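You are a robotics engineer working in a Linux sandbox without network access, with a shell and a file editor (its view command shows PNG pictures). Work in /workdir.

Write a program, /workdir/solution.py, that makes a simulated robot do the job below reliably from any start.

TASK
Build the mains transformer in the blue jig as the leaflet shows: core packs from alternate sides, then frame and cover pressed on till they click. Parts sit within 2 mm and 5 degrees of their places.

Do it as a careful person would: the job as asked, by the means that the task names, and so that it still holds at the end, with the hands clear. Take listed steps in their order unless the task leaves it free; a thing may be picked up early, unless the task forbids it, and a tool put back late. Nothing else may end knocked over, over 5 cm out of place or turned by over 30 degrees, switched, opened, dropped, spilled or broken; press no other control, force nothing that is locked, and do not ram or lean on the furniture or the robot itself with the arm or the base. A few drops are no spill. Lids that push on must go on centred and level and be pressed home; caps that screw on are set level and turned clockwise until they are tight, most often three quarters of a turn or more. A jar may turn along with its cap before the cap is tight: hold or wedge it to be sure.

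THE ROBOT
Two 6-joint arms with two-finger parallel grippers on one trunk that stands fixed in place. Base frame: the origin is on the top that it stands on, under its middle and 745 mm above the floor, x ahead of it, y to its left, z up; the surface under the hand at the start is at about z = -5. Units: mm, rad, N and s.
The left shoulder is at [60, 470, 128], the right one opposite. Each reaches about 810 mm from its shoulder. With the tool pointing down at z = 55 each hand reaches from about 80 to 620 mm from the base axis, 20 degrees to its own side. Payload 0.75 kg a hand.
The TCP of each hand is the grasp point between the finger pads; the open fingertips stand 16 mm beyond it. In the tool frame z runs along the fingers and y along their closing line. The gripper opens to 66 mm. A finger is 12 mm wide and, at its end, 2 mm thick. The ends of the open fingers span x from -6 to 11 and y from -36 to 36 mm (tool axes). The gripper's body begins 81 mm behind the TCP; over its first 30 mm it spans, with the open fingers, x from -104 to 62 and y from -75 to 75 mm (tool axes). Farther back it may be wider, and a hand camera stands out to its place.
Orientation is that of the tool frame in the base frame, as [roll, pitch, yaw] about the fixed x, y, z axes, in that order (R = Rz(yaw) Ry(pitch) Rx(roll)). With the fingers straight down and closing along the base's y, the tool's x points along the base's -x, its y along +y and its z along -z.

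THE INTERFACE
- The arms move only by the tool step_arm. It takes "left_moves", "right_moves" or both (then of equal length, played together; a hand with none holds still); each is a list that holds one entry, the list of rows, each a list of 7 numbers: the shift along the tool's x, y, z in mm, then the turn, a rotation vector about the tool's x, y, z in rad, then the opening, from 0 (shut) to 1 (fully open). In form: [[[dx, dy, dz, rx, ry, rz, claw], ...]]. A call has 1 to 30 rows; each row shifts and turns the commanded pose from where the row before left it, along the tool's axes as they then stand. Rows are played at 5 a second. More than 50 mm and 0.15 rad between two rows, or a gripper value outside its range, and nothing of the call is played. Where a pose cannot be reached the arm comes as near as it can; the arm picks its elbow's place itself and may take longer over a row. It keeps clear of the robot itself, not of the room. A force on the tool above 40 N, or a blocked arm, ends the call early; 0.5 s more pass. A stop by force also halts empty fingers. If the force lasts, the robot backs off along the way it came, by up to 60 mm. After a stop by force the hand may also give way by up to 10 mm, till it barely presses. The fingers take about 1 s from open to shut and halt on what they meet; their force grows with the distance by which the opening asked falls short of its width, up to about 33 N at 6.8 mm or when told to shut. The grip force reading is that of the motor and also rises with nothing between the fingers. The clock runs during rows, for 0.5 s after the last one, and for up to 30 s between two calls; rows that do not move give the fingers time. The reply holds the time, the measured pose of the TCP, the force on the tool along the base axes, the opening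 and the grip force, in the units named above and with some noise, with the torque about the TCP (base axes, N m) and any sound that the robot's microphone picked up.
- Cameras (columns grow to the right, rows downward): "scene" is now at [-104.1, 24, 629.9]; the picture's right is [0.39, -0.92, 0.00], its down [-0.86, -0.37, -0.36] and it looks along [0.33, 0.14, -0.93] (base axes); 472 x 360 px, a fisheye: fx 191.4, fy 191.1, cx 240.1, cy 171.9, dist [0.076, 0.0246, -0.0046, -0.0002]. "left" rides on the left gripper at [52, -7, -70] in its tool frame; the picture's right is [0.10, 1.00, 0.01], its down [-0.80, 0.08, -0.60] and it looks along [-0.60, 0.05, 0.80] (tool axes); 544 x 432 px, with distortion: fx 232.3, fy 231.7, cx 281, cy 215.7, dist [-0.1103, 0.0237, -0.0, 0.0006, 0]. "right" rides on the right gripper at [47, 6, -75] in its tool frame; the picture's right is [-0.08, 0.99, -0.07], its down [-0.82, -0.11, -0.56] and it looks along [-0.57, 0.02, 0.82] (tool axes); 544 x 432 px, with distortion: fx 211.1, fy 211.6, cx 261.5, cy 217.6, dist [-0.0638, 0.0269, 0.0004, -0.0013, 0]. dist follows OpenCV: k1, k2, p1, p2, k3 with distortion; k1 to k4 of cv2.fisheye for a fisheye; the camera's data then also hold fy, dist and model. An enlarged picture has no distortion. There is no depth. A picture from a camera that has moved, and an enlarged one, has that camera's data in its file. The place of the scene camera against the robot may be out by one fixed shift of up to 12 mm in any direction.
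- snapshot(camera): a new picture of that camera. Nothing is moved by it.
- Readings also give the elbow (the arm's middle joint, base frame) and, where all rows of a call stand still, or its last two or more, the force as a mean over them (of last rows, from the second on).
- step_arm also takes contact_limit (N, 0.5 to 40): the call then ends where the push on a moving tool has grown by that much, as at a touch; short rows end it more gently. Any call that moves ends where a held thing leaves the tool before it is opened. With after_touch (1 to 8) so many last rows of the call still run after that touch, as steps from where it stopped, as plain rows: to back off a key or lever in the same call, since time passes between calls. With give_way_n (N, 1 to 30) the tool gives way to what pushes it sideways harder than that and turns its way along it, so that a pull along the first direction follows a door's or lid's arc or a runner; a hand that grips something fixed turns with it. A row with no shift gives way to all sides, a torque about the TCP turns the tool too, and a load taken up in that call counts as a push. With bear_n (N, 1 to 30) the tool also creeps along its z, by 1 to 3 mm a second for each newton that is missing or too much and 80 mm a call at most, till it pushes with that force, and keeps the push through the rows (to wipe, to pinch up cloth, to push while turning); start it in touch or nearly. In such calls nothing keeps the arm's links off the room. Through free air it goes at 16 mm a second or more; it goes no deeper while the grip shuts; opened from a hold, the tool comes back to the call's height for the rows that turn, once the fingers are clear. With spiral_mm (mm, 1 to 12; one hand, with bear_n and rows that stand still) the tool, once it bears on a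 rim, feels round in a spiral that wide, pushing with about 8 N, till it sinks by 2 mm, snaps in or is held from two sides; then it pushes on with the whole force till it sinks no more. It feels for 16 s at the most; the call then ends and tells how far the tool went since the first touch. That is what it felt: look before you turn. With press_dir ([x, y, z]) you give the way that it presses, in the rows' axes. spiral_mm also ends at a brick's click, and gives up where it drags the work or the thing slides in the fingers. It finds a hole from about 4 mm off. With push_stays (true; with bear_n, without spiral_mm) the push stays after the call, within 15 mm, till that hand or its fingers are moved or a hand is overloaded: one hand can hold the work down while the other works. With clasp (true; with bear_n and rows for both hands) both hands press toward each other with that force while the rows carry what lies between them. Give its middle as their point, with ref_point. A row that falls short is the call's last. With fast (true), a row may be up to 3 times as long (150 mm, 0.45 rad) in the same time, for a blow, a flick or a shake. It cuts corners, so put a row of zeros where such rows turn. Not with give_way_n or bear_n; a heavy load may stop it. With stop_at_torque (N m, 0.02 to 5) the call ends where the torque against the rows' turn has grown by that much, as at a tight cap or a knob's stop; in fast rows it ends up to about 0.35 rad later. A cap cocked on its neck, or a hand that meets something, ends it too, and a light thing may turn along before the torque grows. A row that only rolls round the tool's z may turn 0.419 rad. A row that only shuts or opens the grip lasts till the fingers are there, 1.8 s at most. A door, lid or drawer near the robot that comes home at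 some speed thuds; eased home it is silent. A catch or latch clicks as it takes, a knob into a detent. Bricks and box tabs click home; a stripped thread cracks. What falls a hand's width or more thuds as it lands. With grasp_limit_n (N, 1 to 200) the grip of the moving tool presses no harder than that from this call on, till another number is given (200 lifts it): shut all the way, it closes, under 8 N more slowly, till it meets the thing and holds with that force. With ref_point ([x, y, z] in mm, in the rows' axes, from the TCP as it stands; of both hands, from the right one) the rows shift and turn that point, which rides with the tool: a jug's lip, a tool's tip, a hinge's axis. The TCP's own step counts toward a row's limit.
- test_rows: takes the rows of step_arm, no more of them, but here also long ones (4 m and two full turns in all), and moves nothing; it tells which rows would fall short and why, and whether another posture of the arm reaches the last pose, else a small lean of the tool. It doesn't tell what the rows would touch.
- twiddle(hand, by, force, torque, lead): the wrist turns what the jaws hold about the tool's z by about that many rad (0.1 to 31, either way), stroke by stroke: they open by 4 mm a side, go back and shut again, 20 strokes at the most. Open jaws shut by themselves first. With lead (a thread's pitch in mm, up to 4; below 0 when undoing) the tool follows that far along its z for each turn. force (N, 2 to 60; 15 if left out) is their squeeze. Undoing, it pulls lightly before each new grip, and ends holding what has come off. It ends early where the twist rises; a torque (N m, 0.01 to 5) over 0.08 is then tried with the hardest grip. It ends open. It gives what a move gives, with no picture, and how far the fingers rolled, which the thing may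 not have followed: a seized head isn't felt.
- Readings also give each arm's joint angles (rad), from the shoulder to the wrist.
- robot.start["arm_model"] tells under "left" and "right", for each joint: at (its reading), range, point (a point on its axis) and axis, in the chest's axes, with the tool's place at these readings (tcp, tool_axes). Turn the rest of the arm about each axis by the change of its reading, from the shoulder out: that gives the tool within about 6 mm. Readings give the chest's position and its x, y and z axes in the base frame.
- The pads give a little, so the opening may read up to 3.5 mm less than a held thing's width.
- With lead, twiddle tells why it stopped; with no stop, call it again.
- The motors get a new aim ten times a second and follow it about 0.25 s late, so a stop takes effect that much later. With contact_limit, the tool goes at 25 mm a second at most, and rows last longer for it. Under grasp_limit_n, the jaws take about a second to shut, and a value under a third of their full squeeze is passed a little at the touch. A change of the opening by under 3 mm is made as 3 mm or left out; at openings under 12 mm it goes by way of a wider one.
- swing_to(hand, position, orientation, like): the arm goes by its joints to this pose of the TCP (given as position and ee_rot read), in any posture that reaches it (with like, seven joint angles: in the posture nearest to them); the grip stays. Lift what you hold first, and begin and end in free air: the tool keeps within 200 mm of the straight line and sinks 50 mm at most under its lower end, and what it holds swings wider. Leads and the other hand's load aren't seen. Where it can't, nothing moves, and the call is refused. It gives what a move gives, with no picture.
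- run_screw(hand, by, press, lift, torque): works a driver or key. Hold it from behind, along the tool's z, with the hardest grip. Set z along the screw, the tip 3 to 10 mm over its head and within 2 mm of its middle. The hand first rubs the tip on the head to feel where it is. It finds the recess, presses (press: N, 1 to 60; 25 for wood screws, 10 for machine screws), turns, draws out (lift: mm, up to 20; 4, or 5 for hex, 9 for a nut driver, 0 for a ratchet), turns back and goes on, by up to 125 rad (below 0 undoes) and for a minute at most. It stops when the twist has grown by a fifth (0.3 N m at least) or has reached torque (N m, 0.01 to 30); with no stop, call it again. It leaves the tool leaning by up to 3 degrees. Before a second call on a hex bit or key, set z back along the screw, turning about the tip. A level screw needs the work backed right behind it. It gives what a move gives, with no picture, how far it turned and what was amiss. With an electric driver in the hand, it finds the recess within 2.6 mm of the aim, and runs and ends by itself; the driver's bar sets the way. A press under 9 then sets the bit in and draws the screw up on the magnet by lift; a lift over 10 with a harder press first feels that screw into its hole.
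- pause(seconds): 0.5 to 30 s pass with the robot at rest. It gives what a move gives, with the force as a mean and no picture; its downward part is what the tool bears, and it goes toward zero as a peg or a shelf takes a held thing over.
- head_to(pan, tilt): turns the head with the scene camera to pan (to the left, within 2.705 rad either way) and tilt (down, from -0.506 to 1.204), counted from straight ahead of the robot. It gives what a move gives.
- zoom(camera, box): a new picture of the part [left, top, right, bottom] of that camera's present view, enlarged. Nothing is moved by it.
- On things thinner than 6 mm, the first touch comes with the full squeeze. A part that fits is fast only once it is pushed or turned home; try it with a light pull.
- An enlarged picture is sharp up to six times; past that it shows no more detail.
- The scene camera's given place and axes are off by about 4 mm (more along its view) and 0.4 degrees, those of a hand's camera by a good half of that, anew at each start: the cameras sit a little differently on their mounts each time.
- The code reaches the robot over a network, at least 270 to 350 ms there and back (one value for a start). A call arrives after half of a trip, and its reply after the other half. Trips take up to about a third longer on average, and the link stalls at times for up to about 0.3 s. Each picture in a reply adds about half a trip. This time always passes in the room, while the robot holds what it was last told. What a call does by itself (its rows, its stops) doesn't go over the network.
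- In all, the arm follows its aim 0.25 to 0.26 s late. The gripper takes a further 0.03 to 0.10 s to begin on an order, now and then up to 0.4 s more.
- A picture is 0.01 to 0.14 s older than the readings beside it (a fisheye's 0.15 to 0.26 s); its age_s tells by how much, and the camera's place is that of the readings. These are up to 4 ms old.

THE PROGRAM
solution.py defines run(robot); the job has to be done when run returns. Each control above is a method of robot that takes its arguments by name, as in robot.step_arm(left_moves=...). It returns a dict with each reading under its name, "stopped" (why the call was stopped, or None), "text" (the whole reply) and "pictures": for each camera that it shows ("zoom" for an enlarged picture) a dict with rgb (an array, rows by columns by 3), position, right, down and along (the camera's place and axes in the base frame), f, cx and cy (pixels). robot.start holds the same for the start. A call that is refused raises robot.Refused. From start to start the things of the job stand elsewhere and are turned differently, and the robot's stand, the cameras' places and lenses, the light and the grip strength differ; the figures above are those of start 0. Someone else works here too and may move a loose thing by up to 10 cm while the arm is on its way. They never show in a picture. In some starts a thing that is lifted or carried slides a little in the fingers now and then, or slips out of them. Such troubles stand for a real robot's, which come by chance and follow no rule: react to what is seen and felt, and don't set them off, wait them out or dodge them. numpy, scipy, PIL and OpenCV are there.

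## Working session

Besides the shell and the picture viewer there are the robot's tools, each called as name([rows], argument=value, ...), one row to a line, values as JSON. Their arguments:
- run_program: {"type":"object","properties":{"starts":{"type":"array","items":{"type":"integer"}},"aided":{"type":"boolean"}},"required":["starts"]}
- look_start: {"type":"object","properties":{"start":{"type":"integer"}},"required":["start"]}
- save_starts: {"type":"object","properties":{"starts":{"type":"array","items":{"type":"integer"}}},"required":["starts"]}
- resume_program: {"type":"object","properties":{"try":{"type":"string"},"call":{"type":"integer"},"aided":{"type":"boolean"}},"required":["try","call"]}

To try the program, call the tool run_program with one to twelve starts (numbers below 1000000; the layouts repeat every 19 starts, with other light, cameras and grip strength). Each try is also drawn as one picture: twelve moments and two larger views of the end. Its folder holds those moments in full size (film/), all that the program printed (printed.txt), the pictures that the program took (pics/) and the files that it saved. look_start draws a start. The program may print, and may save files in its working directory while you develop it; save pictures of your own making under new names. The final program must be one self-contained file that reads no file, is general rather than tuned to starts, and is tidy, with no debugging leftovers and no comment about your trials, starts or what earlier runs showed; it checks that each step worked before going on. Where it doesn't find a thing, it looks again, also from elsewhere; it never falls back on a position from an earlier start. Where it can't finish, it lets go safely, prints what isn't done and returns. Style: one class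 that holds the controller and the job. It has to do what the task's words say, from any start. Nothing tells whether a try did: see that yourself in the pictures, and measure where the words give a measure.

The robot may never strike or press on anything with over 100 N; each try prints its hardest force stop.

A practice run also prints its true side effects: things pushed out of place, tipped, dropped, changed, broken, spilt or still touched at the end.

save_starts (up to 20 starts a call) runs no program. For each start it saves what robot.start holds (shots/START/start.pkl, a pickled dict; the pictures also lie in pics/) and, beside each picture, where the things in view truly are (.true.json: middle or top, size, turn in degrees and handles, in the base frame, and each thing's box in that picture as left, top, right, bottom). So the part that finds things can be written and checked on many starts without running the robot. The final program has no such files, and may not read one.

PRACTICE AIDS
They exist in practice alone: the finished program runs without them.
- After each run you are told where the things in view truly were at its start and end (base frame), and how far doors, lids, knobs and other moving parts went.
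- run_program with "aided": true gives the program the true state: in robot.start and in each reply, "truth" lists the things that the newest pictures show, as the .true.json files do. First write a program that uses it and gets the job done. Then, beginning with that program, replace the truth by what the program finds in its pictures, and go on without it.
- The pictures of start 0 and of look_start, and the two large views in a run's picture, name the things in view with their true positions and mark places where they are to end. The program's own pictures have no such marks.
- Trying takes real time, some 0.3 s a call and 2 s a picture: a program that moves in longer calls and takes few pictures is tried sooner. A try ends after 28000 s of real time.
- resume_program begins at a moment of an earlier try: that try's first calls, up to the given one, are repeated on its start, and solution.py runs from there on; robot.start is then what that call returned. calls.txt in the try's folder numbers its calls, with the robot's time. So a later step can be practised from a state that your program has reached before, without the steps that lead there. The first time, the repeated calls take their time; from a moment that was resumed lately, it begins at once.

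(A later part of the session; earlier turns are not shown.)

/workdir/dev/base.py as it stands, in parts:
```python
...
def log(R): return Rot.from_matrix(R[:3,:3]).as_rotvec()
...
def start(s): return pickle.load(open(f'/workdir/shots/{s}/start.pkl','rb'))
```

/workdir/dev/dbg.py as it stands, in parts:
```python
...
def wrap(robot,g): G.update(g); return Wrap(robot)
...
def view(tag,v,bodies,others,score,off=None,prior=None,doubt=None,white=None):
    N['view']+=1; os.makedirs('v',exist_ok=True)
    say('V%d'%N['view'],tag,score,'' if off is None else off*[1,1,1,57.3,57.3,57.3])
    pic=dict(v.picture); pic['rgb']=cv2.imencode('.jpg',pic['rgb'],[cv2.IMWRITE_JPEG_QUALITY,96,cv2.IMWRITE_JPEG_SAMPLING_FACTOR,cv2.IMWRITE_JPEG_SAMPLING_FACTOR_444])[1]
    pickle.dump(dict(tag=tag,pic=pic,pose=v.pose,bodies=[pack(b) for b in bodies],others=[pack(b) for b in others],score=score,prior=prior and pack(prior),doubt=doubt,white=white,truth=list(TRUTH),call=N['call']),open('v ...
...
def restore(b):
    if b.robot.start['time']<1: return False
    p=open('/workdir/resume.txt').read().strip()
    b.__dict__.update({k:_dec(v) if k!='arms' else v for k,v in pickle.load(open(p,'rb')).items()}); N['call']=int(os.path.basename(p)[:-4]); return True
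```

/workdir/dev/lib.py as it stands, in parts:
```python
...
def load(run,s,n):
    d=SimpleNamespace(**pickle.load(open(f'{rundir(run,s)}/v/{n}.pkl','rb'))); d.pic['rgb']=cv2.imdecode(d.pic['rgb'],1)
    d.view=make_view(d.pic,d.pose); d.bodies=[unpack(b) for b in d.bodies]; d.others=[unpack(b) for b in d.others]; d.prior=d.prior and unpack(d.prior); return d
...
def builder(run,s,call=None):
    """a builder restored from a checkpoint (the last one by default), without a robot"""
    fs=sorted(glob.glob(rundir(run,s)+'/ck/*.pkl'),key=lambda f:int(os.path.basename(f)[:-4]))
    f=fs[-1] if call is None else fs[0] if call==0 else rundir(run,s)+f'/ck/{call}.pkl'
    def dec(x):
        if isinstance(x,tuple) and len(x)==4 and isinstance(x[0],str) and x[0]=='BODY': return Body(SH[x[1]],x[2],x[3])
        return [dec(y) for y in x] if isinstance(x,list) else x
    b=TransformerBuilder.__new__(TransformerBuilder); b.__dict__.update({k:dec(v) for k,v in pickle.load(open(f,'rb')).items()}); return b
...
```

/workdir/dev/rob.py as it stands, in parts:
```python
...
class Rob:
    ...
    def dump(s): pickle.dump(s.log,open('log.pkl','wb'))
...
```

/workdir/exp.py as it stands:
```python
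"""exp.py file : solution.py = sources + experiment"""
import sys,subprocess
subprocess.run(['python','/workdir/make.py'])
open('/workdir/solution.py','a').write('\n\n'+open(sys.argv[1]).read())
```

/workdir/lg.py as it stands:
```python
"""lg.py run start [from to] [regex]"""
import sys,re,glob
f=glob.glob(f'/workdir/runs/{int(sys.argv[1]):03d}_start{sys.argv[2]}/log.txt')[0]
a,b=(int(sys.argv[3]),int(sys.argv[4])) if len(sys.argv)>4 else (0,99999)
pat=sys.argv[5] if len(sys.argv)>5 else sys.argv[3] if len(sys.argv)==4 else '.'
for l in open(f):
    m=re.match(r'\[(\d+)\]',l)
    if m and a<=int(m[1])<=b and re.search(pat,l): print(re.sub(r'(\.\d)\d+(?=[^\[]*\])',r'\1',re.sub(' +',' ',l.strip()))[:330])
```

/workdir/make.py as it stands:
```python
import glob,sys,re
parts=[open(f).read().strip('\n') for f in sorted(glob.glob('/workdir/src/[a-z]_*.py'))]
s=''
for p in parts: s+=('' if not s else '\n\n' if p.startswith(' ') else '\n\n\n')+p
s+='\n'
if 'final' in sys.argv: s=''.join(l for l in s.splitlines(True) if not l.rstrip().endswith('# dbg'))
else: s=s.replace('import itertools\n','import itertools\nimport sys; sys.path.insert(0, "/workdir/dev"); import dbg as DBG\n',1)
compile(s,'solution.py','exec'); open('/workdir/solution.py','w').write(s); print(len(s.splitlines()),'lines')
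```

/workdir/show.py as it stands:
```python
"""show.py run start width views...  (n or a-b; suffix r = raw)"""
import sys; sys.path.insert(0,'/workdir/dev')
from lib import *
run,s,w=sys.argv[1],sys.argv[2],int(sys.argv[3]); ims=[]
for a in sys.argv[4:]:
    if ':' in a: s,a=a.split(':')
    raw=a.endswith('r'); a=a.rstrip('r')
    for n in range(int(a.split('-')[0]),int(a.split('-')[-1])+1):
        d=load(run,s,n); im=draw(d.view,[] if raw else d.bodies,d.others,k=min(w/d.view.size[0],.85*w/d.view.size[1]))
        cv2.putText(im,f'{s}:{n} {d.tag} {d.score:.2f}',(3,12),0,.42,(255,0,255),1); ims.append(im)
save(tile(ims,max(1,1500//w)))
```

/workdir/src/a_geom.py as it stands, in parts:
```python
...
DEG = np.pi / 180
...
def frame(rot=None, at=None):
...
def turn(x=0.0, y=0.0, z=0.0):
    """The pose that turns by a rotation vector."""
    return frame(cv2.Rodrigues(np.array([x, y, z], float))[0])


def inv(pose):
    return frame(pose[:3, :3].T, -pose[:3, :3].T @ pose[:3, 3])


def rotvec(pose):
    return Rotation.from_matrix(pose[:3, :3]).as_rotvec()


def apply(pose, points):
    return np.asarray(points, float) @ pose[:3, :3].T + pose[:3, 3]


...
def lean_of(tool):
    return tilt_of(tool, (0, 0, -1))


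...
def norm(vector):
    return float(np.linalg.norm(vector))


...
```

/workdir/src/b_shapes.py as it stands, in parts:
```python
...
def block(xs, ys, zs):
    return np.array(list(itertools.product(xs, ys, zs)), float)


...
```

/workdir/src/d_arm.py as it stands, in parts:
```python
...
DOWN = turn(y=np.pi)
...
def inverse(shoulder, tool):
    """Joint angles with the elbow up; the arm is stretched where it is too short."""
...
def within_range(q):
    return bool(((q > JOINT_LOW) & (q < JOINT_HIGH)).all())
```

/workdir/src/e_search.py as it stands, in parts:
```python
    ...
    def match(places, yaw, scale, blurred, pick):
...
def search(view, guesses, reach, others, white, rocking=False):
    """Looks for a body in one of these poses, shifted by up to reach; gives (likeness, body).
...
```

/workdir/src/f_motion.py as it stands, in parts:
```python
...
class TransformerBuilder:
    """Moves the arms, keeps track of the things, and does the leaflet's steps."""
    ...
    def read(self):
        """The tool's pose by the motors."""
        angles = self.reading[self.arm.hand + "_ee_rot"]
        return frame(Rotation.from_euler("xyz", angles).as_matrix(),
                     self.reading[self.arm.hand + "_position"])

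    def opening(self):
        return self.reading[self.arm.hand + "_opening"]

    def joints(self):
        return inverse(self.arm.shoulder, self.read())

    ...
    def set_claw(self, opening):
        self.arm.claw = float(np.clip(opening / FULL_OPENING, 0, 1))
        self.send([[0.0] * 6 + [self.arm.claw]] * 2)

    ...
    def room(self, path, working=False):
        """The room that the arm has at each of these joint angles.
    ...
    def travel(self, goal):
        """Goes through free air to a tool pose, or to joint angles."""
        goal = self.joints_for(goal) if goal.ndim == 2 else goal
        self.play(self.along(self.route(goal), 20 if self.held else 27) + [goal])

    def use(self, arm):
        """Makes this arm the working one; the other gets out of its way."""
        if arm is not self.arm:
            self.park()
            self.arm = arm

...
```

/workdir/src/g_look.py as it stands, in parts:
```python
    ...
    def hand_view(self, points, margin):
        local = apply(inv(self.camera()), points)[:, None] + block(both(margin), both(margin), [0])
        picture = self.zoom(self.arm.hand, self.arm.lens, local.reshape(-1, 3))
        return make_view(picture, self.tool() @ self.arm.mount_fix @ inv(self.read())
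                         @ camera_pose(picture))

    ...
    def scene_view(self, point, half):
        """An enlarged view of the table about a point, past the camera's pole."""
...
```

```bash
cd /workdir && for s in 21 28 34 37; do echo "== $s"; python lg.py 33 $s 'TXT|plan|MISHAP' | grep -v snap | cut -c1-300 | head -24; done; cat dev/lib.py
```

```text
== 21
[78] plan 0.382 left [ 28.2 337.4 -0.6] [-0. 1. -0.] 9 None
[84] TXT step_arm ["left hand out of reach, approached as far as the arm can: row 8 (row 8: the arm would meet the robot's body; short by 3.0 mm and 0.0 rad)"]
[84] MISHAP a pose was out of reach
[87] plan 0.635 left [ 18.5 337.4 -0.4] [-0. 0.9 -0.2 ] 7 None
[96] TXT step_arm ["left hand out of reach, approached as far as the arm can: row 3 (row 3: the arm would meet the robot's body; short by 3.0 mm and 0.0 rad)"]
[96] MISHAP a pose was out of reach
[99] plan 0.690 left [ 18.5 337.1 -0.0] [-0. 0.9 0.2 ] 5 None
[110] TXT step_arm ["left hand out of reach, approached as far as the arm can: row 1 (row 1: the arm would meet the robot's body; short by 4.0 mm and 0.0 rad)"]
[110] MISHAP a pose was out of reach
[113] plan 0.833 left [ 18.3 337.5 -0.4] [-1. 0. -0.] 4 None
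[130] TXT step_arm ["left hand out of reach, approached as far as the arm can: row 1 (row 1: the arm would meet the robot's body; short by 3.0 mm and 0.0 rad)"]
[130] MISHAP a pose was out of reach
[133] plan 1.195 left [ 18.8 337.1 -0.6] [-0. 0.9 -0.3] 2 None
[150] TXT step_arm ["left hand out of reach, approached as far as the arm can: row 1 (row 1: the arm would meet the robot's body; short by 3.0 mm and 0.0 rad)"]
[150] MISHAP a pose was out of reach
[152] TXT step_arm ["left hand out of reach, approached as far as the arm can: row 1 (row 1: the arm would meet the robot's body; short by 3.0 mm and 0.0 rad)", "stopped in row 1 (left hand): the arm was blocked (arm near the robot's body); the commanded pose is now the measured one"]
[152] MISHAP stopped in row 1 (left hand): the arm was blocked (arm near the robot's body); the commanded pose is now the measured one
[154] TXT step_arm ["left hand out of reach, approached as far as the arm can: row 1 (row 1: the arm would meet the robot's body; short by 4.0 mm and 0.0 rad)"]
[154] MISHAP a pose was out of reach
[156] TXT step_arm ["left hand out of reach, approached as far as the arm can: row 1 (row 1: the arm would meet the robot's body; short by 4.0 mm and 0.0 rad)"]
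[156] MISHAP a pose was out of reach
[158] TXT step_arm ["left hand out of reach, approached as far as the arm can: row 1 (row 1: the arm would meet the robot's body; short by 5.0 mm and 0.0 rad)"]
[158] MISHAP a pose was out of reach
[160] TXT step_arm ["left hand out of reach, approached as far as the arm can: row 1 (row 1: the arm would meet the robot's body; short by 5.0 mm and 0.0 rad)"]
== 28
[84] plan 0.000 right [223.4 -63.4 -0.4] [-0. -1. -0.] 46 None
[124] plan 2.151 left [ 17.2 267.3 13.0] [-0.9 0. 0.3] 28 None
[143] MISHAP there is no free way for the arm
[182] plan 1.785 right [ 118.2 -298.0 13.0] [-0.9 0. 0.3] 31 None
[199] MISHAP there is no free way for the arm
[200] MISHAP there is no free way for the arm
[213] plan 2.000 right [ 92.3 -247.6 13.0] [ 1. -0. -0.] 26 None
[268] plan 0.468 left [-67.6 207.8 13.0] [-1. 0. -0.] 30 None
[328] plan 0.200 right [ 16.6 -285. 13.0] [-1. 0. -0.] 20 None
[375] plan 2.520 left [ 10.0 139.5 13.0] [ 0.9 -0. -0.2 ] 10 None
[390] MISHAP there is no free way for the arm
[391] MISHAP there is no free way for the arm
[404] plan 0.822 right [215.4 104.1 0.3 ] [-0.9 0. -0.2 ] 17 None
[456] plan 2.259 right [ 4.8 -174.2 -0.0] [ 1. -0. -0.] 12 None
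[511] plan 0.516 left [ 73.2 204.9 13.3 ] [-0.9 0. -0.2 ] 12 None
[564] plan 1.752 right [ 52.3 -342.6 12.0] [-0.9 0. 0.2 ] 3 None
[572] TXT step_arm ["right hand out of reach, approached as far as the arm can: row 3 (row 3: the arm would meet the robot's body; short by 5.0 mm and 0.0 rad)"]
[572] MISHAP a pose was out of reach
[575] plan 1.273 right [ 53.2 -341.6 12.7] [-0.9 0. 0.3] 2 None
[581] TXT step_arm ["right hand out of reach, approached as far as the arm can: row 6 (row 6: the arm would meet the robot's body; short by 5.0 mm and 0.0 rad)"]
[581] MISHAP a pose was out of reach
[584] plan 4.110 right [ 52.7 -341.8 12.8] [-0.9 0. 0.3 ] 16 [ 215. -245. -0.4]
[590] TXT step_arm ["right hand out of reach, approached as far as the arm can: row 7 (row 7: the arm would meet the robot's body; short by 5.0 mm and 0.0 rad)"]
[590] MISHAP a pose was out of reach
== 34
[80] plan 0.200 left [236.8 80.6 -4.1 ] [-0. 1. -0.] 40 None
[120] plan 1.391 left [132.0 238.9 9.4 ] [-0.9 0. 0.3] 60 None
[174] plan 1.209 left [ 93.4 -175.9 9.4 ] [-0.9 0. -0.3] 24 None
[220] plan 0.000 left [212.5 268.1 9.4 ] [-1. 0. -0.] 63 None
[272] plan 0.200 right [ 163.0 -250.7 9.4 ] [-1. 0. -0.] 29 None
[321] plan 3.101 left [102.2 322.1 9.4 ] [-0.9 0. 0.3] 28 None
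[328] TXT step_arm ["left hand out of reach, approached as far as the arm can: row 6 (row 6: the arm would meet the robot's body; short by 4.0 mm and 0.0 rad)"]
[328] MISHAP a pose was out of reach
[331] plan 3.619 left [181.8 351.1 9.4 ] [ 1. -0. -0.] 26 None
[337] TXT step_arm ["left hand out of reach, approached as far as the arm can: row 10 (row 10: the arm would meet the robot's body; short by 3.0 mm and 0.0 rad)"]
[337] MISHAP a pose was out of reach
[340] plan 3.879 left [102.6 320.4 8.4] [ 1. -0. -0.] 23 None
[346] TXT step_arm ["left hand out of reach, approached as far as the arm can: row 8 (row 8: the arm would meet the robot's body; short by 4.0 mm and 0.0 rad)"]
[346] MISHAP a pose was out of reach
[349] plan 3.814 left [102.4 320.9 9.2] [-0.9 0. 0.3] 22 None
[355] TXT step_arm ["left hand out of reach, approached as far as the arm can: row 5 (row 5: the arm would meet the robot's body; short by 5.0 mm and 0.0 rad)"]
[355] MISHAP a pose was out of reach
[358] plan 3.975 left [102.3 320.3 8.6] [ 0.9 -0. -0.2 ] 21 None
[364] TXT step_arm ["left hand out of reach, approached as far as the arm can: row 8 (row 8: the arm would meet the robot's body; short by 4.0 mm and 0.0 rad)"]
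[364] MISHAP a pose was out of reach
[367] plan 3.805 left [102.3 320.7 9.6] [ 0.9 -0. -0.3] 19 None
[373] TXT step_arm ["left hand out of reach, approached as far as the arm can: row 5 (row 5: the arm would meet the robot's body; short by 3.0 mm and 0.0 rad)"]
[373] MISHAP a pose was out of reach
[376] plan 4.094 left [180.7 350.9 9.2] [-0.9 0. 0.3] 33 None
== 37
[83] plan 0.200 right [ 20.0 -206.1 -3.0] [-0. -1. -0.] 36 None
[137] plan 0.000 right [-101.6 -192.6 10.4] [-1. 0. -0.] 120 None
[198] plan 0.108 right [229.6 29.5 10.4] [-1. 0. -0.] 92 None
[238] plan 0.063 right [-158.9 -255.8 10.4] [-1. 0. -0.] 90 None
[295] plan 0.001 right [255.2 0.5 10.3 ] [-1. 0. -0.] 56 None
[346] plan 0.000 right [ -80.5 -305.4 10.4] [-1. 0. -0.] 60 None
[401] plan 0.218 left [325.7 52.4 10.4] [-1. 0. -0.] 37 None
[452] plan 0.289 right [ -33.5 -230. 9. ] [-1. 0. -0.] 30 None
[516] plan 0.520 left [289.1 113.7 10.4] [-0.9 0. 0.2 ] 14 None
[587] plan 0.191 left [ 95.0 118.2 -3.0] [-0. -1. -0.] 12 None
[641] plan 0.871 left [ 71.4 309.5 -3.4 ] [-0. -1. -0.] 4 None
[644] TXT step_arm ["left hand out of reach, approached as far as the arm can: row 3 (row 3: the arm would meet the robot's body; short by 4.0 mm and 0.0 rad)"]
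[644] MISHAP a pose was out of reach
[647] plan 0.871 left [ 71.4 309.5 -3.4 ] [-0. -1. -0.] 4 None
[649] TXT step_arm ["left hand out of reach, approached as far as the arm can: row 2 (row 2: the arm would meet the robot's body; short by 4.0 mm and 0.0 rad)"]
[649] MISHAP a pose was out of reach
[652] plan 0.871 left [ 71.4 309.5 -3.4 ] [-0. -1. -0.] 4 None
[654] TXT step_arm ["left hand out of reach, approached as far as the arm can: row 2 (row 2: the arm would meet the robot's body; short by 4.0 mm and 0.0 rad)"]
[654] MISHAP a pose was out of reach
[657] plan 0.871 left [ 71.4 309.5 -3.4 ] [-0. -1. -0.] 4 None
[659] TXT step_arm ["left hand out of reach, approached as far as the arm can: row 2 (row 2: the arm would meet the robot's body; short by 6.0 mm and 0.0 rad)"]
[659] MISHAP a pose was out of reach
[662] plan 0.871 left [ 71.4 309.5 -3.4 ] [-0. -1. -0.] 4 None
[664] TXT step_arm ["left hand out of reach, approached as far as the arm can: row 2 (row 2: the arm would meet the robot's body; short by 4.0 mm and 0.0 rad)"]
import glob,pickle,json,time,sys,os
exec(compile(''.join(l for f in sorted(glob.glob('/workdir/src/[a-z]_*.py')) for l in open(f) if not l.rstrip().endswith('# dbg')),'src','exec'))
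from base import save,tile,start,truth,AB,loadpic
from base import pose as rpose
np.set_printoptions(precision=2,suppress=True,linewidth=170)
SH={s.name:s for s in (*RESTS,JIG,COIL,E_PACK,I_PACK,FRAME,COVER,LEAFLET,STAND,POLE.shape)}
def draw(view,bodies,others=(),k=1.0,stretch=True,col=(0,255,0),im=None):
    if im is None:
        im=view.picture['rgb'].astype(float)
        if stretch:
            lo,hi=np.percentile(im,[0.5,99.5]); im=(im-lo)/(hi-lo+1e-9)*255
        im=cv2.resize(np.clip(im,0,255).astype(np.uint8),None,fx=k,fy=k,interpolation=cv2.INTER_CUBIC if k>1 else cv2.INTER_AREA)
    for b in bodies:
        P,T=outline(view,b,others)
        for u in (pixels(view,P)+.5)*k-.5: cv2.circle(im,(int(u[0]*16),int(u[1]*16)),9,col,-1,cv2.LINE_AA,4)
    return im
def unpack(p): return Body(SH[p[0]] if isinstance(p[0],str) else fingers_shape(p[0][1]),p[1],p[2])
def rundir(run,s): return glob.glob(f'/workdir/runs/{int(run):03d}_*start{s}')[0]
def load(run,s,n):
    d=SimpleNamespace(**pickle.load(open(f'{rundir(run,s)}/v/{n}.pkl','rb'))); d.pic['rgb']=cv2.imdecode(d.pic['rgb'],1)
    d.view=make_view(d.pic,d.pose); d.bodies=[unpack(b) for b in d.bodies]; d.others=[unpack(b) for b in d.others]; d.prior=d.prior and unpack(d.prior); return d
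def plot(series,title='',lim=None,size=(250,250)):
    im=np.full((size[1],size[0],3),255,np.uint8); P=np.concatenate([np.c_[x,y] for x,y in series])
    lo,hi=map(np.array,lim or (P.min(0),P.max(0)))
    f=lambda p:np.c_[(p[:,0]-lo[0])/(hi[0]-lo[0]+1e-9)*(size[0]-10)+5,size[1]-5-(p[:,1]-lo[1])/(hi[1]-lo[1]+1e-9)*(size[1]-10)]
    z=f(np.zeros((1,2)))[0].astype(int); cv2.line(im,(0,int(z[1])),(size[0],int(z[1])),(200,200,200)); cv2.line(im,(int(z[0]),0),(int(z[0]),size[1]),(200,200,200))
    for (x,y),c in zip(series,[(220,0,0),(0,150,0),(0,0,220),(0,0,0),(200,120,0),(150,0,150)]):
        u=f(np.c_[x,y]); cv2.polylines(im,[(u*16).astype(np.int32)],False,c,1,cv2.LINE_AA,4)
        for p in u: cv2.circle(im,(int(p[0]),int(p[1])),1,c,-1)
    cv2.putText(im,title,(3,12),0,.42,(0,0,0),1); cv2.rectangle(im,(0,0),(size[0]-1,size[1]-1),(0,0,0)); return im
def builder(run,s,call=None):
    """a builder restored from a checkpoint (the last one by default), without a robot"""
    fs=sorted(glob.glob(rundir(run,s)+'/ck/*.pkl'),key=lambda f:int(os.path.basename(f)[:-4]))
    f=fs[-1] if call is None else fs[0] if call==0 else rundir(run,s)+f'/ck/{call}.pkl'
    def dec(x):
        if isinstance(x,tuple) and len(x)==4 and isinstance(x[0],str) and x[0]=='BODY': return Body(SH[x[1]],x[2],x[3])
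        return [dec(y) for y in x] if isinstance(x,list) else x
    b=TransformerBuilder.__new__(TransformerBuilder); b.__dict__.update({k:dec(v) for k,v in pickle.load(open(f,'rb')).items()}); return b
import re
def ids(run,s,tag): return [int(m[1]) for l in open(rundir(run,s)+'/log.txt') for m in [re.search(r'V(\d+) '+tag,l)] if m]
U=np.array([1,1,1,57.3,57.3,57.3])
def crop(view,b,others,w=500,h=500,bodies=None):
    uv=pixels(view,corners(b)); lo=np.maximum(uv.min(0)-10,0); hi=uv.max(0)+10; k=min(w/(hi-lo)[0],h/(hi-lo)[1])
    return np.ascontiguousarray(draw(view,[b] if bodies is None else bodies,others,k=k)[int(lo[1]*k):int(hi[1]*k),int(lo[0]*k):int(hi[0]*k)])
```

```bash
cd /workdir/dev && cat > st1.py <<'E'
from lib import *
for f in sorted(glob.glob('/workdir/runs/0[23]*/log.txt')):
    run,s=re.search(r'(\d+)_.*start(\d+)',f).groups()
    for l in open(f):
        m=re.match(r"\[(\d+)\] TXT.*robot's body; short by ([\d.]+)",l)
        if m and os.path.exists(f.replace('log.txt',f'ck/{m[1]}.pkl')):
            try: b=builder(run,s,int(m[1]))
            except Exception as e: continue
            t=b.read(); q=b.joints(); rel=t[:3,3]-b.arm.shoulder; loc=apply(inv(t),b.arm.shoulder)
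            print(run,s,m[1],b.arm.hand[0],m[2],'rel',rel.round(0),'r',round(norm(rel[:2])),'q',q,'sh in tool',loc.round(0),'room',b.room([q],True).round(0),round(b.opening()))
E
python st1.py
```

```text
031 13 412 r 4.0 rel [-101.  145.  -90.] r 176 q [ 2.19 -0.38  2.64 -0.02  0.88  1.29] sh in tool [  53. -168.  -91.] room [28.] 66
031 13 423 r 4.0 rel [-101.  146.  -88.] r 177 q [ 2.19 -0.38  2.63 -0.02  0.89  1.29] sh in tool [  53. -169.  -88.] room [28.] 66
033 21 84 l 3.0 rel [ -40. -138.  -42.] r 144 q [-1.84 -0.66  2.62 -0.01  1.16 -0.95] sh in tool [ 81. 118. -44.] room [9.] 40
033 21 96 l 3.0 rel [ -43. -140.  -53.] r 147 q [-1.68 -0.51  2.59 -0.15  1.18  2.41] sh in tool [ -88. -123.  -39.] room [13.] 40
033 21 110 l 4.0 rel [ -40. -144.  -62.] r 150 q [-1.65 -0.47  2.6  -0.15  1.14 -0.71] sh in tool [ 94. 123. -47.] room [23.] 40
033 21 130 l 3.0 rel [ -51. -140.  -60.] r 149 q [-1.89 -0.61  2.67 -0.02  1.05  0.55] sh in tool [127. -73. -65.] room [14.] 47
033 21 150 l 3.0 rel [ -44. -143.  -68.] r 150 q [-1.56 -0.33  2.56 -0.25  1.19  2.57] sh in tool [ -99. -126.  -37.] room [19.] 40
033 21 152 l 3.0 rel [ -44. -143.  -68.] r 149 q [-1.56 -0.33  2.56 -0.25  1.19  2.57] sh in tool [ -99. -126.  -37.] room [19.] 54
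033 21 154 l 4.0 rel [ -44. -144.  -68.] r 151 q [-1.56 -0.33  2.56 -0.25  1.19  2.57] sh in tool [-100. -126.  -37.] room [19.] 66
033 21 156 l 4.0 rel [ -44. -144.  -68.] r 151 q [-1.56 -0.33  2.56 -0.25  1.19  2.57] sh in tool [-100. -126.  -37.] room [19.] 66
033 21 158 l 5.0 rel [ -44. -144.  -68.] r 151 q [-1.56 -0.33  2.56 -0.25  1.19  2.57] sh in tool [-100. -126.  -37.] room [19.] 66
033 21 160 l 5.0 rel [ -44. -144.  -68.] r 151 q [-1.56 -0.33  2.56 -0.25  1.19  2.57] sh in tool [-100. -126.  -37.] room [19.] 66
033 21 162 l 5.0 rel [ -44. -144.  -68.] r 151 q [-1.56 -0.33  2.56 -0.25  1.19  2.57] sh in tool [-100. -126.  -37.] room [19.] 66
033 21 164 l 5.0 rel [ -44. -144.  -68.] r 151 q [-1.56 -0.33  2.56 -0.25  1.19  2.57] sh in tool [-100. -126.  -37.] room [19.] 66
033 21 166 l 5.0 rel [ -44. -144.  -68.] r 151 q [-1.56 -0.33  2.56 -0.25  1.19  2.57] sh in tool [-100. -126.  -37.] room [19.] 66
033 21 168 l 5.0 rel [ -44. -144.  -68.] r 151 q [-1.56 -0.33  2.56 -0.25  1.19  2.57] sh in tool [-100. -126.  -37.] room [19.] 66
033 21 170 l 5.0 rel [ -44. -144.  -68.] r 151 q [-1.56 -0.33  2.56 -0.25  1.19  2.57] sh in tool [-100. -126.  -37.] room [19.] 66
033 21 172 l 5.0 rel [ -44. -144.  -68.] r 151 q [-1.56 -0.33  2.56 -0.25  1.19  2.57] sh in tool [-100. -126.  -37.] room [19.] 66
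033 28 572 r 5.0 rel [ -5. 137. -43.] r 137 q [ 1.73 -0.47  2.54 -0.09  1.3  -0.23] sh in tool [133.  52. -12.] room [18.] 66
033 28 581 r 5.0 rel [ -7. 139. -58.] r 139 q [ 1.79 -0.25  2.48 -0.13  1.35 -0.17] sh in tool [141.  53.   1.] room [37.] 66
033 28 590 r 5.0 rel [ -6. 140. -61.] r 140 q [ 1.78 -0.32  2.52 -0.12  1.28 -0.19] sh in tool [142.  54. -14.] room [30.] 66
033 28 599 r 4.0 rel [ -7. 141. -74.] r 141 q [ 1.82 -0.11  2.45 -0.14  1.35 -0.13] sh in tool [150.  54.   5.] room [35.] 66
033 28 607 r 2.0 rel [ 14. 128. -31.] r 128 q [ 1.3  -0.44  2.49  0.1   1.42  0.5 ] sh in tool [103. -82.  10.] room [30.] 66
033 28 612 r 12.0 rel [ 18. 129. -26.] r 130 q [ 1.21 -0.48  2.5   0.14  1.42  0.63] sh in tool [  85. -102.    7.] room [25.] 66
033 28 617 r 13.0 rel [ 19. 129. -25.] r 131 q [ 1.19 -0.5   2.51  0.16  1.41  0.66] sh in tool [  79. -107.    6.] room [23.] 66
033 28 622 r 12.0 rel [ 20. 130. -25.] r 132 q [ 1.19 -0.5   2.51  0.16  1.41  0.68] sh in tool [  79. -109.    5.] room [24.] 66
033 28 627 r 12.0 rel [ 21. 130. -26.] r 132 q [ 1.18 -0.5   2.51  0.16  1.4   0.68] sh in tool [  78. -109.    5.] room [23.] 66
033 28 632 r 12.0 rel [ 22. 130. -26.] r 132 q [ 1.18 -0.49  2.51  0.15  1.4   0.68] sh in tool [  79. -109.    5.] room [24.] 66
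033 28 637 r 12.0 rel [ 20. 130. -26.] r 131 q [ 1.18 -0.49  2.51  0.16  1.41  0.68] sh in tool [  78. -109.    5.] room [23.] 66
033 28 642 r 11.0 rel [ 21. 130. -26.] r 132 q [ 1.18 -0.49  2.51  0.16  1.41  0.68] sh in tool [  78. -109.    5.] room [24.] 66
033 28 647 r 12.0 rel [ 21. 129. -26.] r 131 q [ 1.18 -0.5   2.51  0.16  1.4   0.69] sh in tool [  77. -109.    4.] room [23.] 66
033 28 652 r 13.0 rel [ 21. 130. -26.] r 132 q [ 1.18 -0.49  2.51  0.16  1.4   0.68] sh in tool [  78. -109.    5.] room [24.] 66
033 28 657 r 13.0 rel [ 21. 130. -25.] r 132 q [ 1.18 -0.5   2.5   0.16  1.41  0.68] sh in tool [  78. -109.    6.] room [24.] 66
033 34 328 l 4.0 rel [   7. -161.  -69.] r 161 q [-1.86 -0.33  2.57  0.29  1.15  0.78] sh in tool [  69. -155.  -47.] room [33.] 66
033 34 337 l 3.0 rel [ 125. -125.  -79.] r 177 q [-0.75 -0.42  2.62 -0.04  0.92 -1.07] sh in tool [ 78. 157. -82.] room [30.] 66
033 34 346 l 4.0 rel [  36. -156.  -73.] r 160 q [-1.32 -0.51  2.66 -0.03  0.98 -1.64] sh in tool [-16. 158. -75.] room [8.] 66
033 34 355 l 5.0 rel [  23. -155.  -65.] r 157 q [-1.79 -0.38  2.59  0.31  1.16  0.84] sh in tool [  52. -154.  -48.] room [24.] 66
033 34 364 l 4.0 rel [  26. -158.  -73.] r 160 q [-1.61 -0.45  2.63  0.19  1.03 -2.05] sh in tool [-41. 158. -67.] room [14.] 66
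033 34 373 l 3.0 rel [  13. -159.  -67.] r 159 q [-1.84 -0.35  2.57  0.3   1.16 -2.34] sh in tool [-62. 154. -46.] room [30.] 66
033 34 382 l 6.0 rel [  89. -134.  -54.] r 161 q [-1.42 -0.53  2.64  0.38  1.12  1.19] sh in tool [ -17. -156.  -65.] room [6.] 66
033 34 391 l 5.0 rel [  45. -152.  -67.] r 159 q [-1.26 -0.53  2.65 -0.02  1.01 -1.59] sh in tool [ -7. 157. -70.] room [7.] 66
033 34 404 l 3.0 rel [ 114. -128.  -64.] r 171 q [-1.04 -0.51  2.64  0.2   0.99 -1.49] sh in tool [ 53. 158. -75.] room [19.] 66
033 34 541 l 4.0 rel [  18. -160.  -70.] r 161 q [-1.66 -0.45  2.62  0.18  1.05  1.04] sh in tool [  50. -156.  -63.] room [19.] 66
033 34 550 l 5.0 rel [  28. -158.  -74.] r 160 q [-1.37 -0.5   2.66 -0.03  0.97  1.44] sh in tool [  25. -157.  -77.] room [9.] 66
033 34 559 l 4.0 rel [  36. -156.  -73.] r 160 q [-1.31 -0.52  2.66 -0.03  0.97  1.5 ] sh in tool [  16. -158.  -77.] room [8.] 66
033 34 568 l 3.0 rel [  40. -157.  -67.] r 162 q [-1.05 -0.51  2.65 -0.26  1.02  1.89] sh in tool [  -1. -160.  -73.] room [7.] 66
033 34 577 l 5.0 rel [  44. -153.  -68.] r 159 q [-1.26 -0.53  2.65 -0.03  1.    1.56] sh in tool [   8. -158.  -71.] room [8.] 66
033 34 586 l 4.0 rel [  48. -154.  -64.] r 161 q [-1.   -0.51  2.64 -0.25  1.04  1.94] sh in tool [  -9. -159.  -69.] room [6.] 66
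033 34 595 l 4.0 rel [  32. -154.  -67.] r 158 q [-1.56 -0.49  2.63  0.18  1.05  1.13] sh in tool [  33. -156.  -64.] room [10.] 66
033 34 604 l 5.0 rel [  53. -153.  -60.] r 162 q [-0.78 -0.44  2.63 -0.41  1.13  2.23] sh in tool [ -23. -160.  -64.] room [12.] 66
033 34 613 l 4.0 rel [  68. -148.  -61.] r 163 q [-0.7  -0.41  2.6  -0.39  1.14  2.3 ] sh in tool [ -39. -160.  -57.] room [19.] 66
033 34 622 l 5.0 rel [  57. -150.  -62.] r 161 q [-0.93 -0.51  2.63 -0.25  1.06  2.  ] sh in tool [ -18. -159.  -65.] room [8.] 66
033 37 644 l 4.0 rel [   8. -150.  -48.] r 151 q [-1.42 -0.55  2.59 -0.08  1.16 -1.96] sh in tool [-74. 134. -40.] room [10.] 64
033 37 649 l 4.0 rel [   5. -148.  -43.] r 149 q [-1.43 -0.57  2.59 -0.08  1.18 -2.01] sh in tool [-79. 128. -36.] room [10.] 64
033 37 654 l 4.0 rel [   6. -148.  -44.] r 148 q [-1.42 -0.58  2.59 -0.08  1.18 -2.  ] sh in tool [-77. 128. -38.] room [11.] 64
033 37 659 l 6.0 rel [   6. -148.  -42.] r 148 q [-1.42 -0.58  2.59 -0.09  1.19 -2.  ] sh in tool [-78. 127. -36.] room [11.] 64
033 37 664 l 4.0 rel [   6. -149.  -45.] r 149 q [-1.42 -0.57  2.59 -0.09  1.17 -2.  ] sh in tool [-78. 129. -39.] room [10.] 64
033 37 669 l 8.0 rel [   6. -147.  -42.] r 147 q [-1.42 -0.59  2.59 -0.08  1.19 -2.  ] sh in tool [-77. 127. -36.] room [12.] 64
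033 37 674 l 4.0 rel [   6. -148.  -43.] r 148 q [-1.42 -0.58  2.59 -0.09  1.18 -2.01] sh in tool [-79. 128. -36.] room [10.] 64
```

View /workdir/runs/033_start21/film.png

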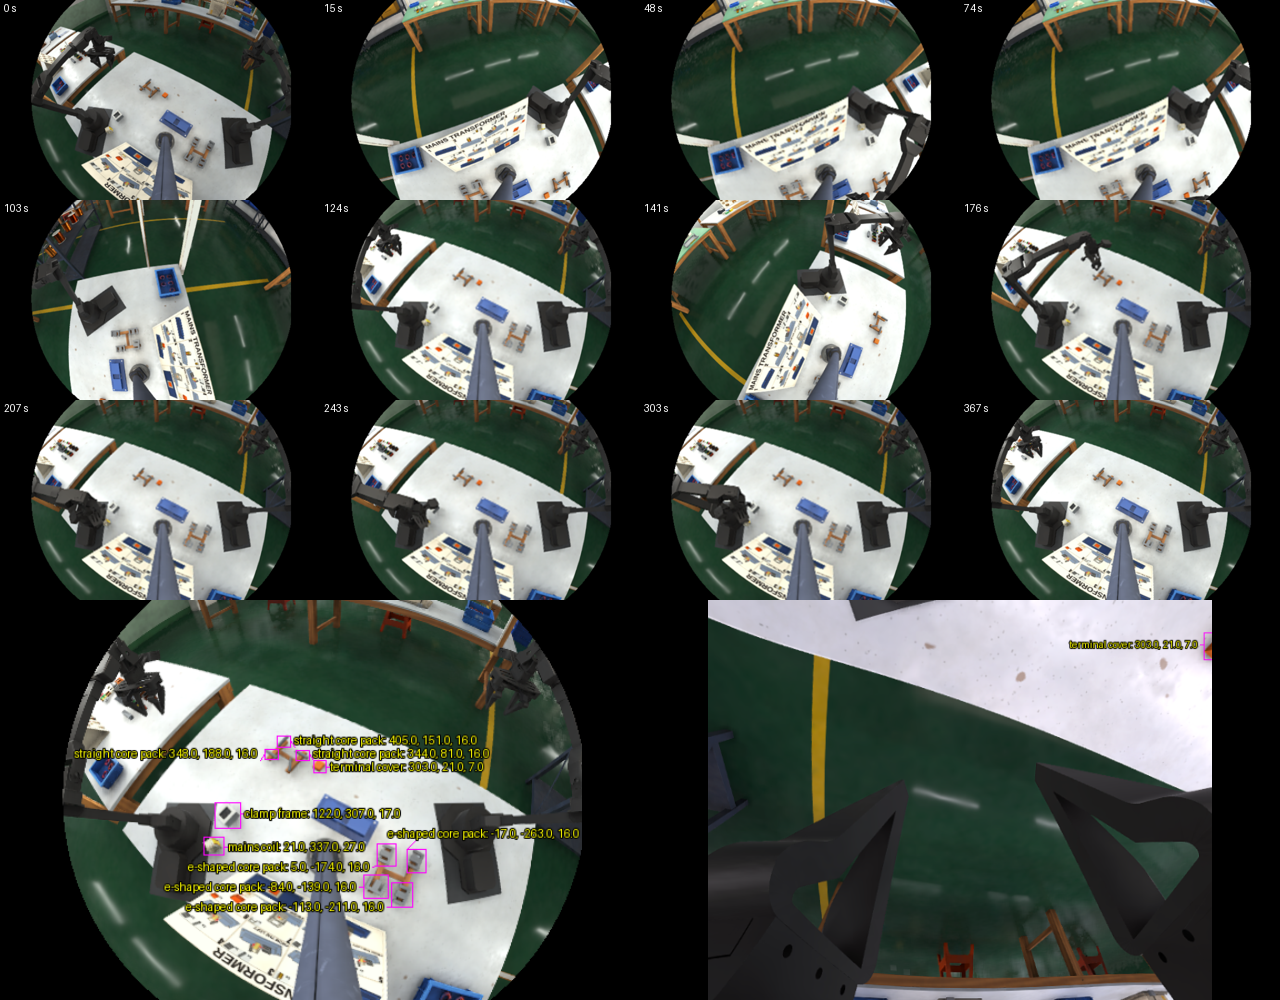

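```bash
cd /workdir && ls runs | tail -25; grep -h "yaw .* z " runs/030*/log.txt | cut -c1-400 | head -5; grep -h "meet the robot" runs/032*/printed.txt | head
```

```text
029_start0
029_start1
029_start5
029_start6
030_start1
031_start0
031_start1
031_start13
031_start3
031_start5
031_start6
032_start59
032_start61
033_start21
033_start26
033_start27
033_start28
033_start29
033_start30
033_start31
033_start33
033_start34
033_start35
033_start36
033_start37
[65] yaw 0 z 20 right hand would fall short: row 17, 18, 19, 20, 21, 22, 23, 24, 25, 26, 27, 28, 29, 30 (row 17: the arm would meet the robot's body; short by 3.0 mm and 0.0 rad; no clear posture reaches the last pose from here)
[65] yaw 45 z 20 right hand would fall short: row 14, 15, 16, 17, 18, 19, 20, 21, 22, 23, 24, 25, 26, 27, 28, 29, 30 (row 14: the arm would meet the robot's body; short by 5.0 mm and 0.0 rad; no clear posture reaches the last pose from here)
[65] yaw 0 z 50 right hand would fall short: row 23, 24, 25, 26, 27, 28, 29, 30 (row 23: the arm would meet the robot's body; short by 5.0 mm and 0.0 rad; no clear posture reaches the last pose from here)
[65] yaw 45 z 50 right hand would fall short: row 18, 19, 20, 21, 22, 23, 24, 25, 26, 27, 28, 29, 30 (row 18: the arm would meet the robot's body; short by 5.0 mm and 0.0 rad; no clear posture reaches the last pose from here)
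[65] yaw 0 z 90 right hand would fall short: row 27, 28, 29, 30 (row 27: the arm would meet the robot's body; short by 4.0 mm and 0.0 rad; no clear posture reaches the last pose from here; it does with the tool turned by [-0.192, 0.192, 0.0] rad about the base axes)
```

```bash
cd /workdir && ls runs/033_start21/ck | sort -n | head -5 && cat > dev/x5.py <<'E'
def run(robot):
    import pickle, re
    robot = DBG.wrap(robot, globals())
    b = TransformerBuilder(robot); DBG.restore(b)
    L, R = b.arms
    rng = np.random.default_rng(0); out = []
    def probe(tool, to, claw):
        rows, pose, poses = [], b.arm.command, []
        for k in range(30):
            g = frame(at=np.multiply(to, k)) @ tool; poses.append(g)
            s = inv(pose) @ g; rows.append([*s[:3, 3], *rotvec(s), claw]); pose = g
        r = robot._r.test_rows(**{b.arm.hand + '_moves': [rows]})
        out.append((b.arm.hand, b.arm.shoulder, np.array(poses), claw, r['text'][:400])); pickle.dump(out, open('probe.pkl', 'wb'))
    b.use(L); b.set_claw(66)
    b.travel(np.array([-1.57, -0.2, 2.1, 0, 1.24, 0]))
    v = b.hand_view(block((-100, 200), (330, 500), (0, 130)), 10); DBG.view('stand', v, b.fixtures[1:2], (), 0)
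    v = b.scene_view(np.array([40, 450, 50.]), 200); DBG.view('stand', v, b.fixtures[1:2], (), 0)
    for opening, count in ((66, 220), (25, 60)):
        b.set_claw(opening); n = 0
        while n < count:
            az = rng.uniform(-2.7, -0.3); d = np.array([np.cos(az), np.sin(az), 0])
            lean = rng.choice([0, rng.uniform(0, 1.0)]); side = rng.choice([0, rng.uniform(-0.6, 0.6)])
            rot = turn(z=az) @ turn(y=lean) @ turn(x=side) @ turn(z=rng.uniform(-2.6, 2.6)) @ DOWN
            tool = frame(rot[:3, :3], L.shoulder * (1, 1, 0) + d * (220 + 60 * (az < -2.2)) + (0, 0, rng.uniform(20, 130)))
            if not within_range(inverse(L.shoulder, tool)): continue
            probe(tool, -d * 5, b.arm.claw); n += 1
E
python exp.py dev/x5.py; python lg.py 33 21 CHECK | head -3
```

```text
42.pkl
78.pkl
84.pkl
87.pkl
96.pkl
2083 lines
[42] CHECKPOINT calibrated robot time 91.600 real 62.173
[78] CHECKPOINT coil robot time 175.600 real 231.869
[84] CHECKPOINT mishap robot time 189.000 real 241.122
```

```bash
cd /workdir && echo /workdir/runs/033_start21/ck/78.pkl > resume.txt
```

```text
(no output)
```

resume_program(try="033_start21", call=78, aided=true)

```text
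start 21: the program ran to its end; ended at 287 s after 288 calls; force stops 0; side effects: none; picture: runs/034_start21/film.png
truly, at the start (base frame, mm): mains coil middle [21.0, 337.0, 27.0], turned -144.0 degrees; e-shaped core pack middle [-17.0, -263.0, 16.0], turned 58.0 degrees; straight core pack middle [344.0, 81.0, 16.0], turned 144.0 degrees; e-shaped core pack middle [5.0, -174.0, 16.0], turned 64.0 degrees; straight core pack middle [405.0, 151.0, 16.0], turned 55.0 degrees; e-shaped core pack middle [-113.0, -211.0, 16.0], turned 64.0 degrees; straight core pack middle [305.0, 117.0, 16.0], turned -93.0 degrees; e-shaped core pack middle [-84.0, -139.0, 16.0], turned -32.0 degrees; straight core pack middle [348.0, 188.0, 16.0], turned 144.0 degrees; clamp frame middle [122.0, 307.0, 17.0], turned 51.0 degrees; terminal cover middle [303.0, 21.0, 7.0], turned 55.0 degrees; short pack rest middle [346.0, 134.0, 6.0], turned 54.0 degrees
truly, at the end (base frame, mm): mains coil middle [21.0, 337.0, 27.0], turned -144.0 degrees; straight core pack middle [344.0, 81.0, 16.0], turned 144.0 degrees; e-shaped core pack middle [5.0, -174.0, 16.0], turned 64.0 degrees; straight core pack middle [405.0, 151.0, 16.0], turned 55.0 degrees; e-shaped core pack middle [-113.0, -211.0, 16.0], turned 64.0 degrees; straight core pack middle [305.0, 117.0, 16.0], turned -93.0 degrees; e-shaped core pack middle [-84.0, -139.0, 16.0], turned -32.0 degrees; straight core pack middle [348.0, 188.0, 16.0], turned 144.0 degrees; clamp frame middle [122.0, 307.0, 17.0], turned 51.0 degrees; terminal cover middle [303.0, 21.0, 7.0], turned 55.0 degrees; leaflet middle [-210.0, 72.0, 135.0], turned 65.0 degrees; short pack rest middle [346.0, 134.0, 6.0],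 turned 54.0 degrees; long pack rest middle [-55.0, -194.0, 6.0], turned 64.0 degrees
```

```bash
cd /workdir && python show.py 34 21 700 1-2 && cd dev && cat > st2.py <<'E'
from lib import *
D=pickle.load(open('/workdir/runs/034_start21/probe.pkl','rb'))
import collections
C=collections.Counter(); B=[]
for hand,sh,P,claw,t in D:
    m=re.search(r'\(row (\d+): ([^;]*); short by ([\d.]+) mm and ([\d.]+)',t)
    C[m[2] if m else t[:60]]+=1
    if m and 'body' in m[2] and int(m[1])>1:
        k=int(m[1])-1; d=(P[1]-P[0])[:3,3]/5; T=frame(at=-d*float(m[3]))@P[k]; B.append((sh,T,claw,float(m[3]),float(m[4])))
print(C); print(collections.Counter((b[3],b[4]) for b in B))
pickle.dump(B,open('B.pkl','wb'))
for sh,T,claw,s,a in B:
    if lean_of(T)<0.01: rel=T[:3,3]-sh; print(rel.round(0),round(norm(rel[:2])),'yaw',round(np.arctan2(T[1,0],T[0,0])/DEG),inverse(sh,T),round(claw,1))
E
python st2.py
```

```text
Counter({"the arm would meet the robot's body": 253, 'every row is in reach': 18, 'joint 6 at its end (1 is at the shoulder)': 9})
Counter({(4.0, 0.0): 56, (7.0, 0.0): 51, (6.0, 0.0): 46, (5.0, 0.0): 42, (3.0, 0.0): 32, (8.0, 0.0): 24, (9.0, 0.0): 2})
[ 39. -91.  -8.] 99 yaw -154 [-1.17 -0.9   2.61  0.    1.43 -1.63] 1.0
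[ -60. -138.  -37.] 151 yaw 117 [-1.98 -0.62  2.59  0.    1.17 -0.89] 1.0
[ -6. -84.   1.] 84 yaw 122 [-1.64 -0.98  2.6   0.    1.52 -0.63] 1.0
[115. -74. -47.] 137 yaw 173 [-0.57 -0.66  2.65  0.    1.16 -0.45] 1.0
[ 113. -107.  -39.] 156 yaw -129 [-0.76 -0.59  2.58  0.    1.15 -1.65] 1.0
[-196.  -98.  -31.] 219 yaw -41 [-2.68 -0.36  2.39 -0.    1.11  1.18] 1.0
[ 57. -74.   0.] 94 yaw -137 [-0.91 -0.93  2.59  0.    1.48 -1.67] 1.0
[  30. -123.  -61.] 127 yaw 97 [-1.33 -0.68  2.71 -0.    1.12  0.12] 1.0
[ 70. -43. -17.] 82 yaw 169 [-0.55 -0.98  2.66  0.    1.46 -0.36] 1.0
[-118.  -93.  -17.] 150 yaw -32 [-2.47 -0.65  2.53 -0.    1.27  1.22] 1.0
[-102. -106.  -22.] 147 yaw -45 [-2.33 -0.66  2.56 -0.    1.25  1.59] 1.0
[ -39. -167.  -77.] 172 yaw -6 [-1.8  -0.43  2.63 -0.    0.95  1.44] 1.0
[132. -68. -35.] 148 yaw -158 [-0.48 -0.64  2.59  0.    1.19 -0.85] 1.0
[ -70. -136.  -27.] 153 yaw -14 [-2.04 -0.63  2.56 -0.    1.21  1.34] 1.0
[  22. -164.  -81.] 165 yaw -16 [-1.44 -0.45  2.65 -0.    0.94  1.99] 1.0
[-115. -121.  -78.] 167 yaw 91 [-2.33 -0.45  2.64  0.    0.95 -0.78] 1.0
[  93. -138.  -86.] 166 yaw -108 [-0.98 -0.43  2.66  0.    0.91 -2.23] 1.0
[ 87. -29.  -8.] 92 yaw 39 [-0.32 -0.94  2.62 -0.    1.46  2.13] 1.0
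[ -20. -127.  -61.] 129 yaw 104 [-1.73 -0.67  2.7   0.    1.11 -0.39] 1.0
[ -96. -114.  -24.] 149 yaw -42 [-2.27 -0.65  2.56 -0.    1.24  1.61] 1.0
[113. -65. -35.] 130 yaw 2 [-0.52 -0.72  2.63 -0.    1.23  2.58] 1.0
[  49. -122.  -87.] 131 yaw 111 [-1.19 -0.58  2.76 -0.    0.97  0.02] 1.0
[  15. -106.  -23.] 107 yaw 122 [-1.43 -0.85  2.64  0.    1.35 -0.43] 1.0
[  27. -135.  -37.] 138 yaw -120 [-1.38 -0.68  2.62  0.    1.2  -2.43] 1.0
[  36. -113.  -41.] 119 yaw 103 [-1.26 -0.76  2.67 -0.    1.23  0.09] 1.0
[  75. -107.  -65.] 131 yaw 101 [-0.96 -0.65  2.71 -0.    1.09  0.43] 1.0
[131. -88. -46.] 158 yaw 88 [-0.59 -0.57  2.59 -0.    1.12  1.  ] 1.0
[  8. -85. -15.] 85 yaw 76 [-1.47 -0.97  2.65 -0.    1.45  0.35] 1.0
[  39. -122.  -71.] 128 yaw 98 [-1.26 -0.65  2.73 -0.    1.06  0.16] 1.0
[-43. -90. -12.] 100 yaw -7 [-2.01 -0.89  2.62 -0.    1.41  1.25] 1.0
[  47. -153.  -96.] 160 yaw 72 [-1.27 -0.42  2.7  -0.    0.87  0.6 ] 1.0
[ 158.  -88. -102.] 181 yaw -135 [-0.51 -0.32  2.65  0.    0.81 -1.29] 1.0
[  21. -126.  -22.] 128 yaw -119 [-1.4  -0.75  2.6   0.    1.29 -2.48] 1.0
[   3. -133.  -61.] 133 yaw 116 [-1.55 -0.65  2.69  0.    1.1  -0.42] 1.0
[ 34. -71.   0.] 79 yaw -21 [-1.12 -1.    2.61 -0.    1.53  2.39] 1.0
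[  29. -162. -108.] 165 yaw 159 [-1.39 -0.36  2.7   0.    0.8  -1.03] 1.0
[  38. -162.  -92.] 166 yaw -22 [-1.34 -0.41  2.67 -0.    0.88  2.18] 1.0
[  35. -127.  -74.] 132 yaw 93 [-1.3  -0.62  2.73 -0.    1.04  0.22] 1.0
[ -89. -143. -104.] 168 yaw -18 [-2.13 -0.36  2.69 -0.    0.82  1.33] 0.4
[  48. -123.  -64.] 132 yaw -118 [-1.2  -0.65  2.7   0.    1.09 -2.27] 0.4
[ -30. -130.  -34.] 133 yaw 44 [-1.8  -0.71  2.62 -0.    1.23  0.58] 0.4
[  26. -134.  -94.] 137 yaw 108 [-1.38 -0.53  2.76  0.    0.91 -0.12] 0.4
[123. -91. -94.] 153 yaw 166 [-0.63 -0.46  2.71  0.    0.89 -0.39] 0.4
[-108. -108.  -98.] 153 yaw -169 [-2.36 -0.44  2.72  0.    0.87 -2.55] 0.4
[ -60. -143.  -75.] 155 yaw -36 [-1.97 -0.51  2.67 -0.    0.98  1.8 ] 0.4
[  42. -125.  -55.] 132 yaw 43 [-1.25 -0.67  2.68 -0.    1.13  1.15] 0.4
[   6. -135.  -56.] 135 yaw -167 [-1.53 -0.65  2.68  0.    1.12 -1.75] 0.4
[  -9. -135.  -97.] 135 yaw 95 [-1.64 -0.53  2.77  0.    0.9  -0.16] 0.4
[ -44. -123.  -29.] 131 yaw -6 [-1.92 -0.72  2.61 -0.    1.26  1.32] 0.4
```

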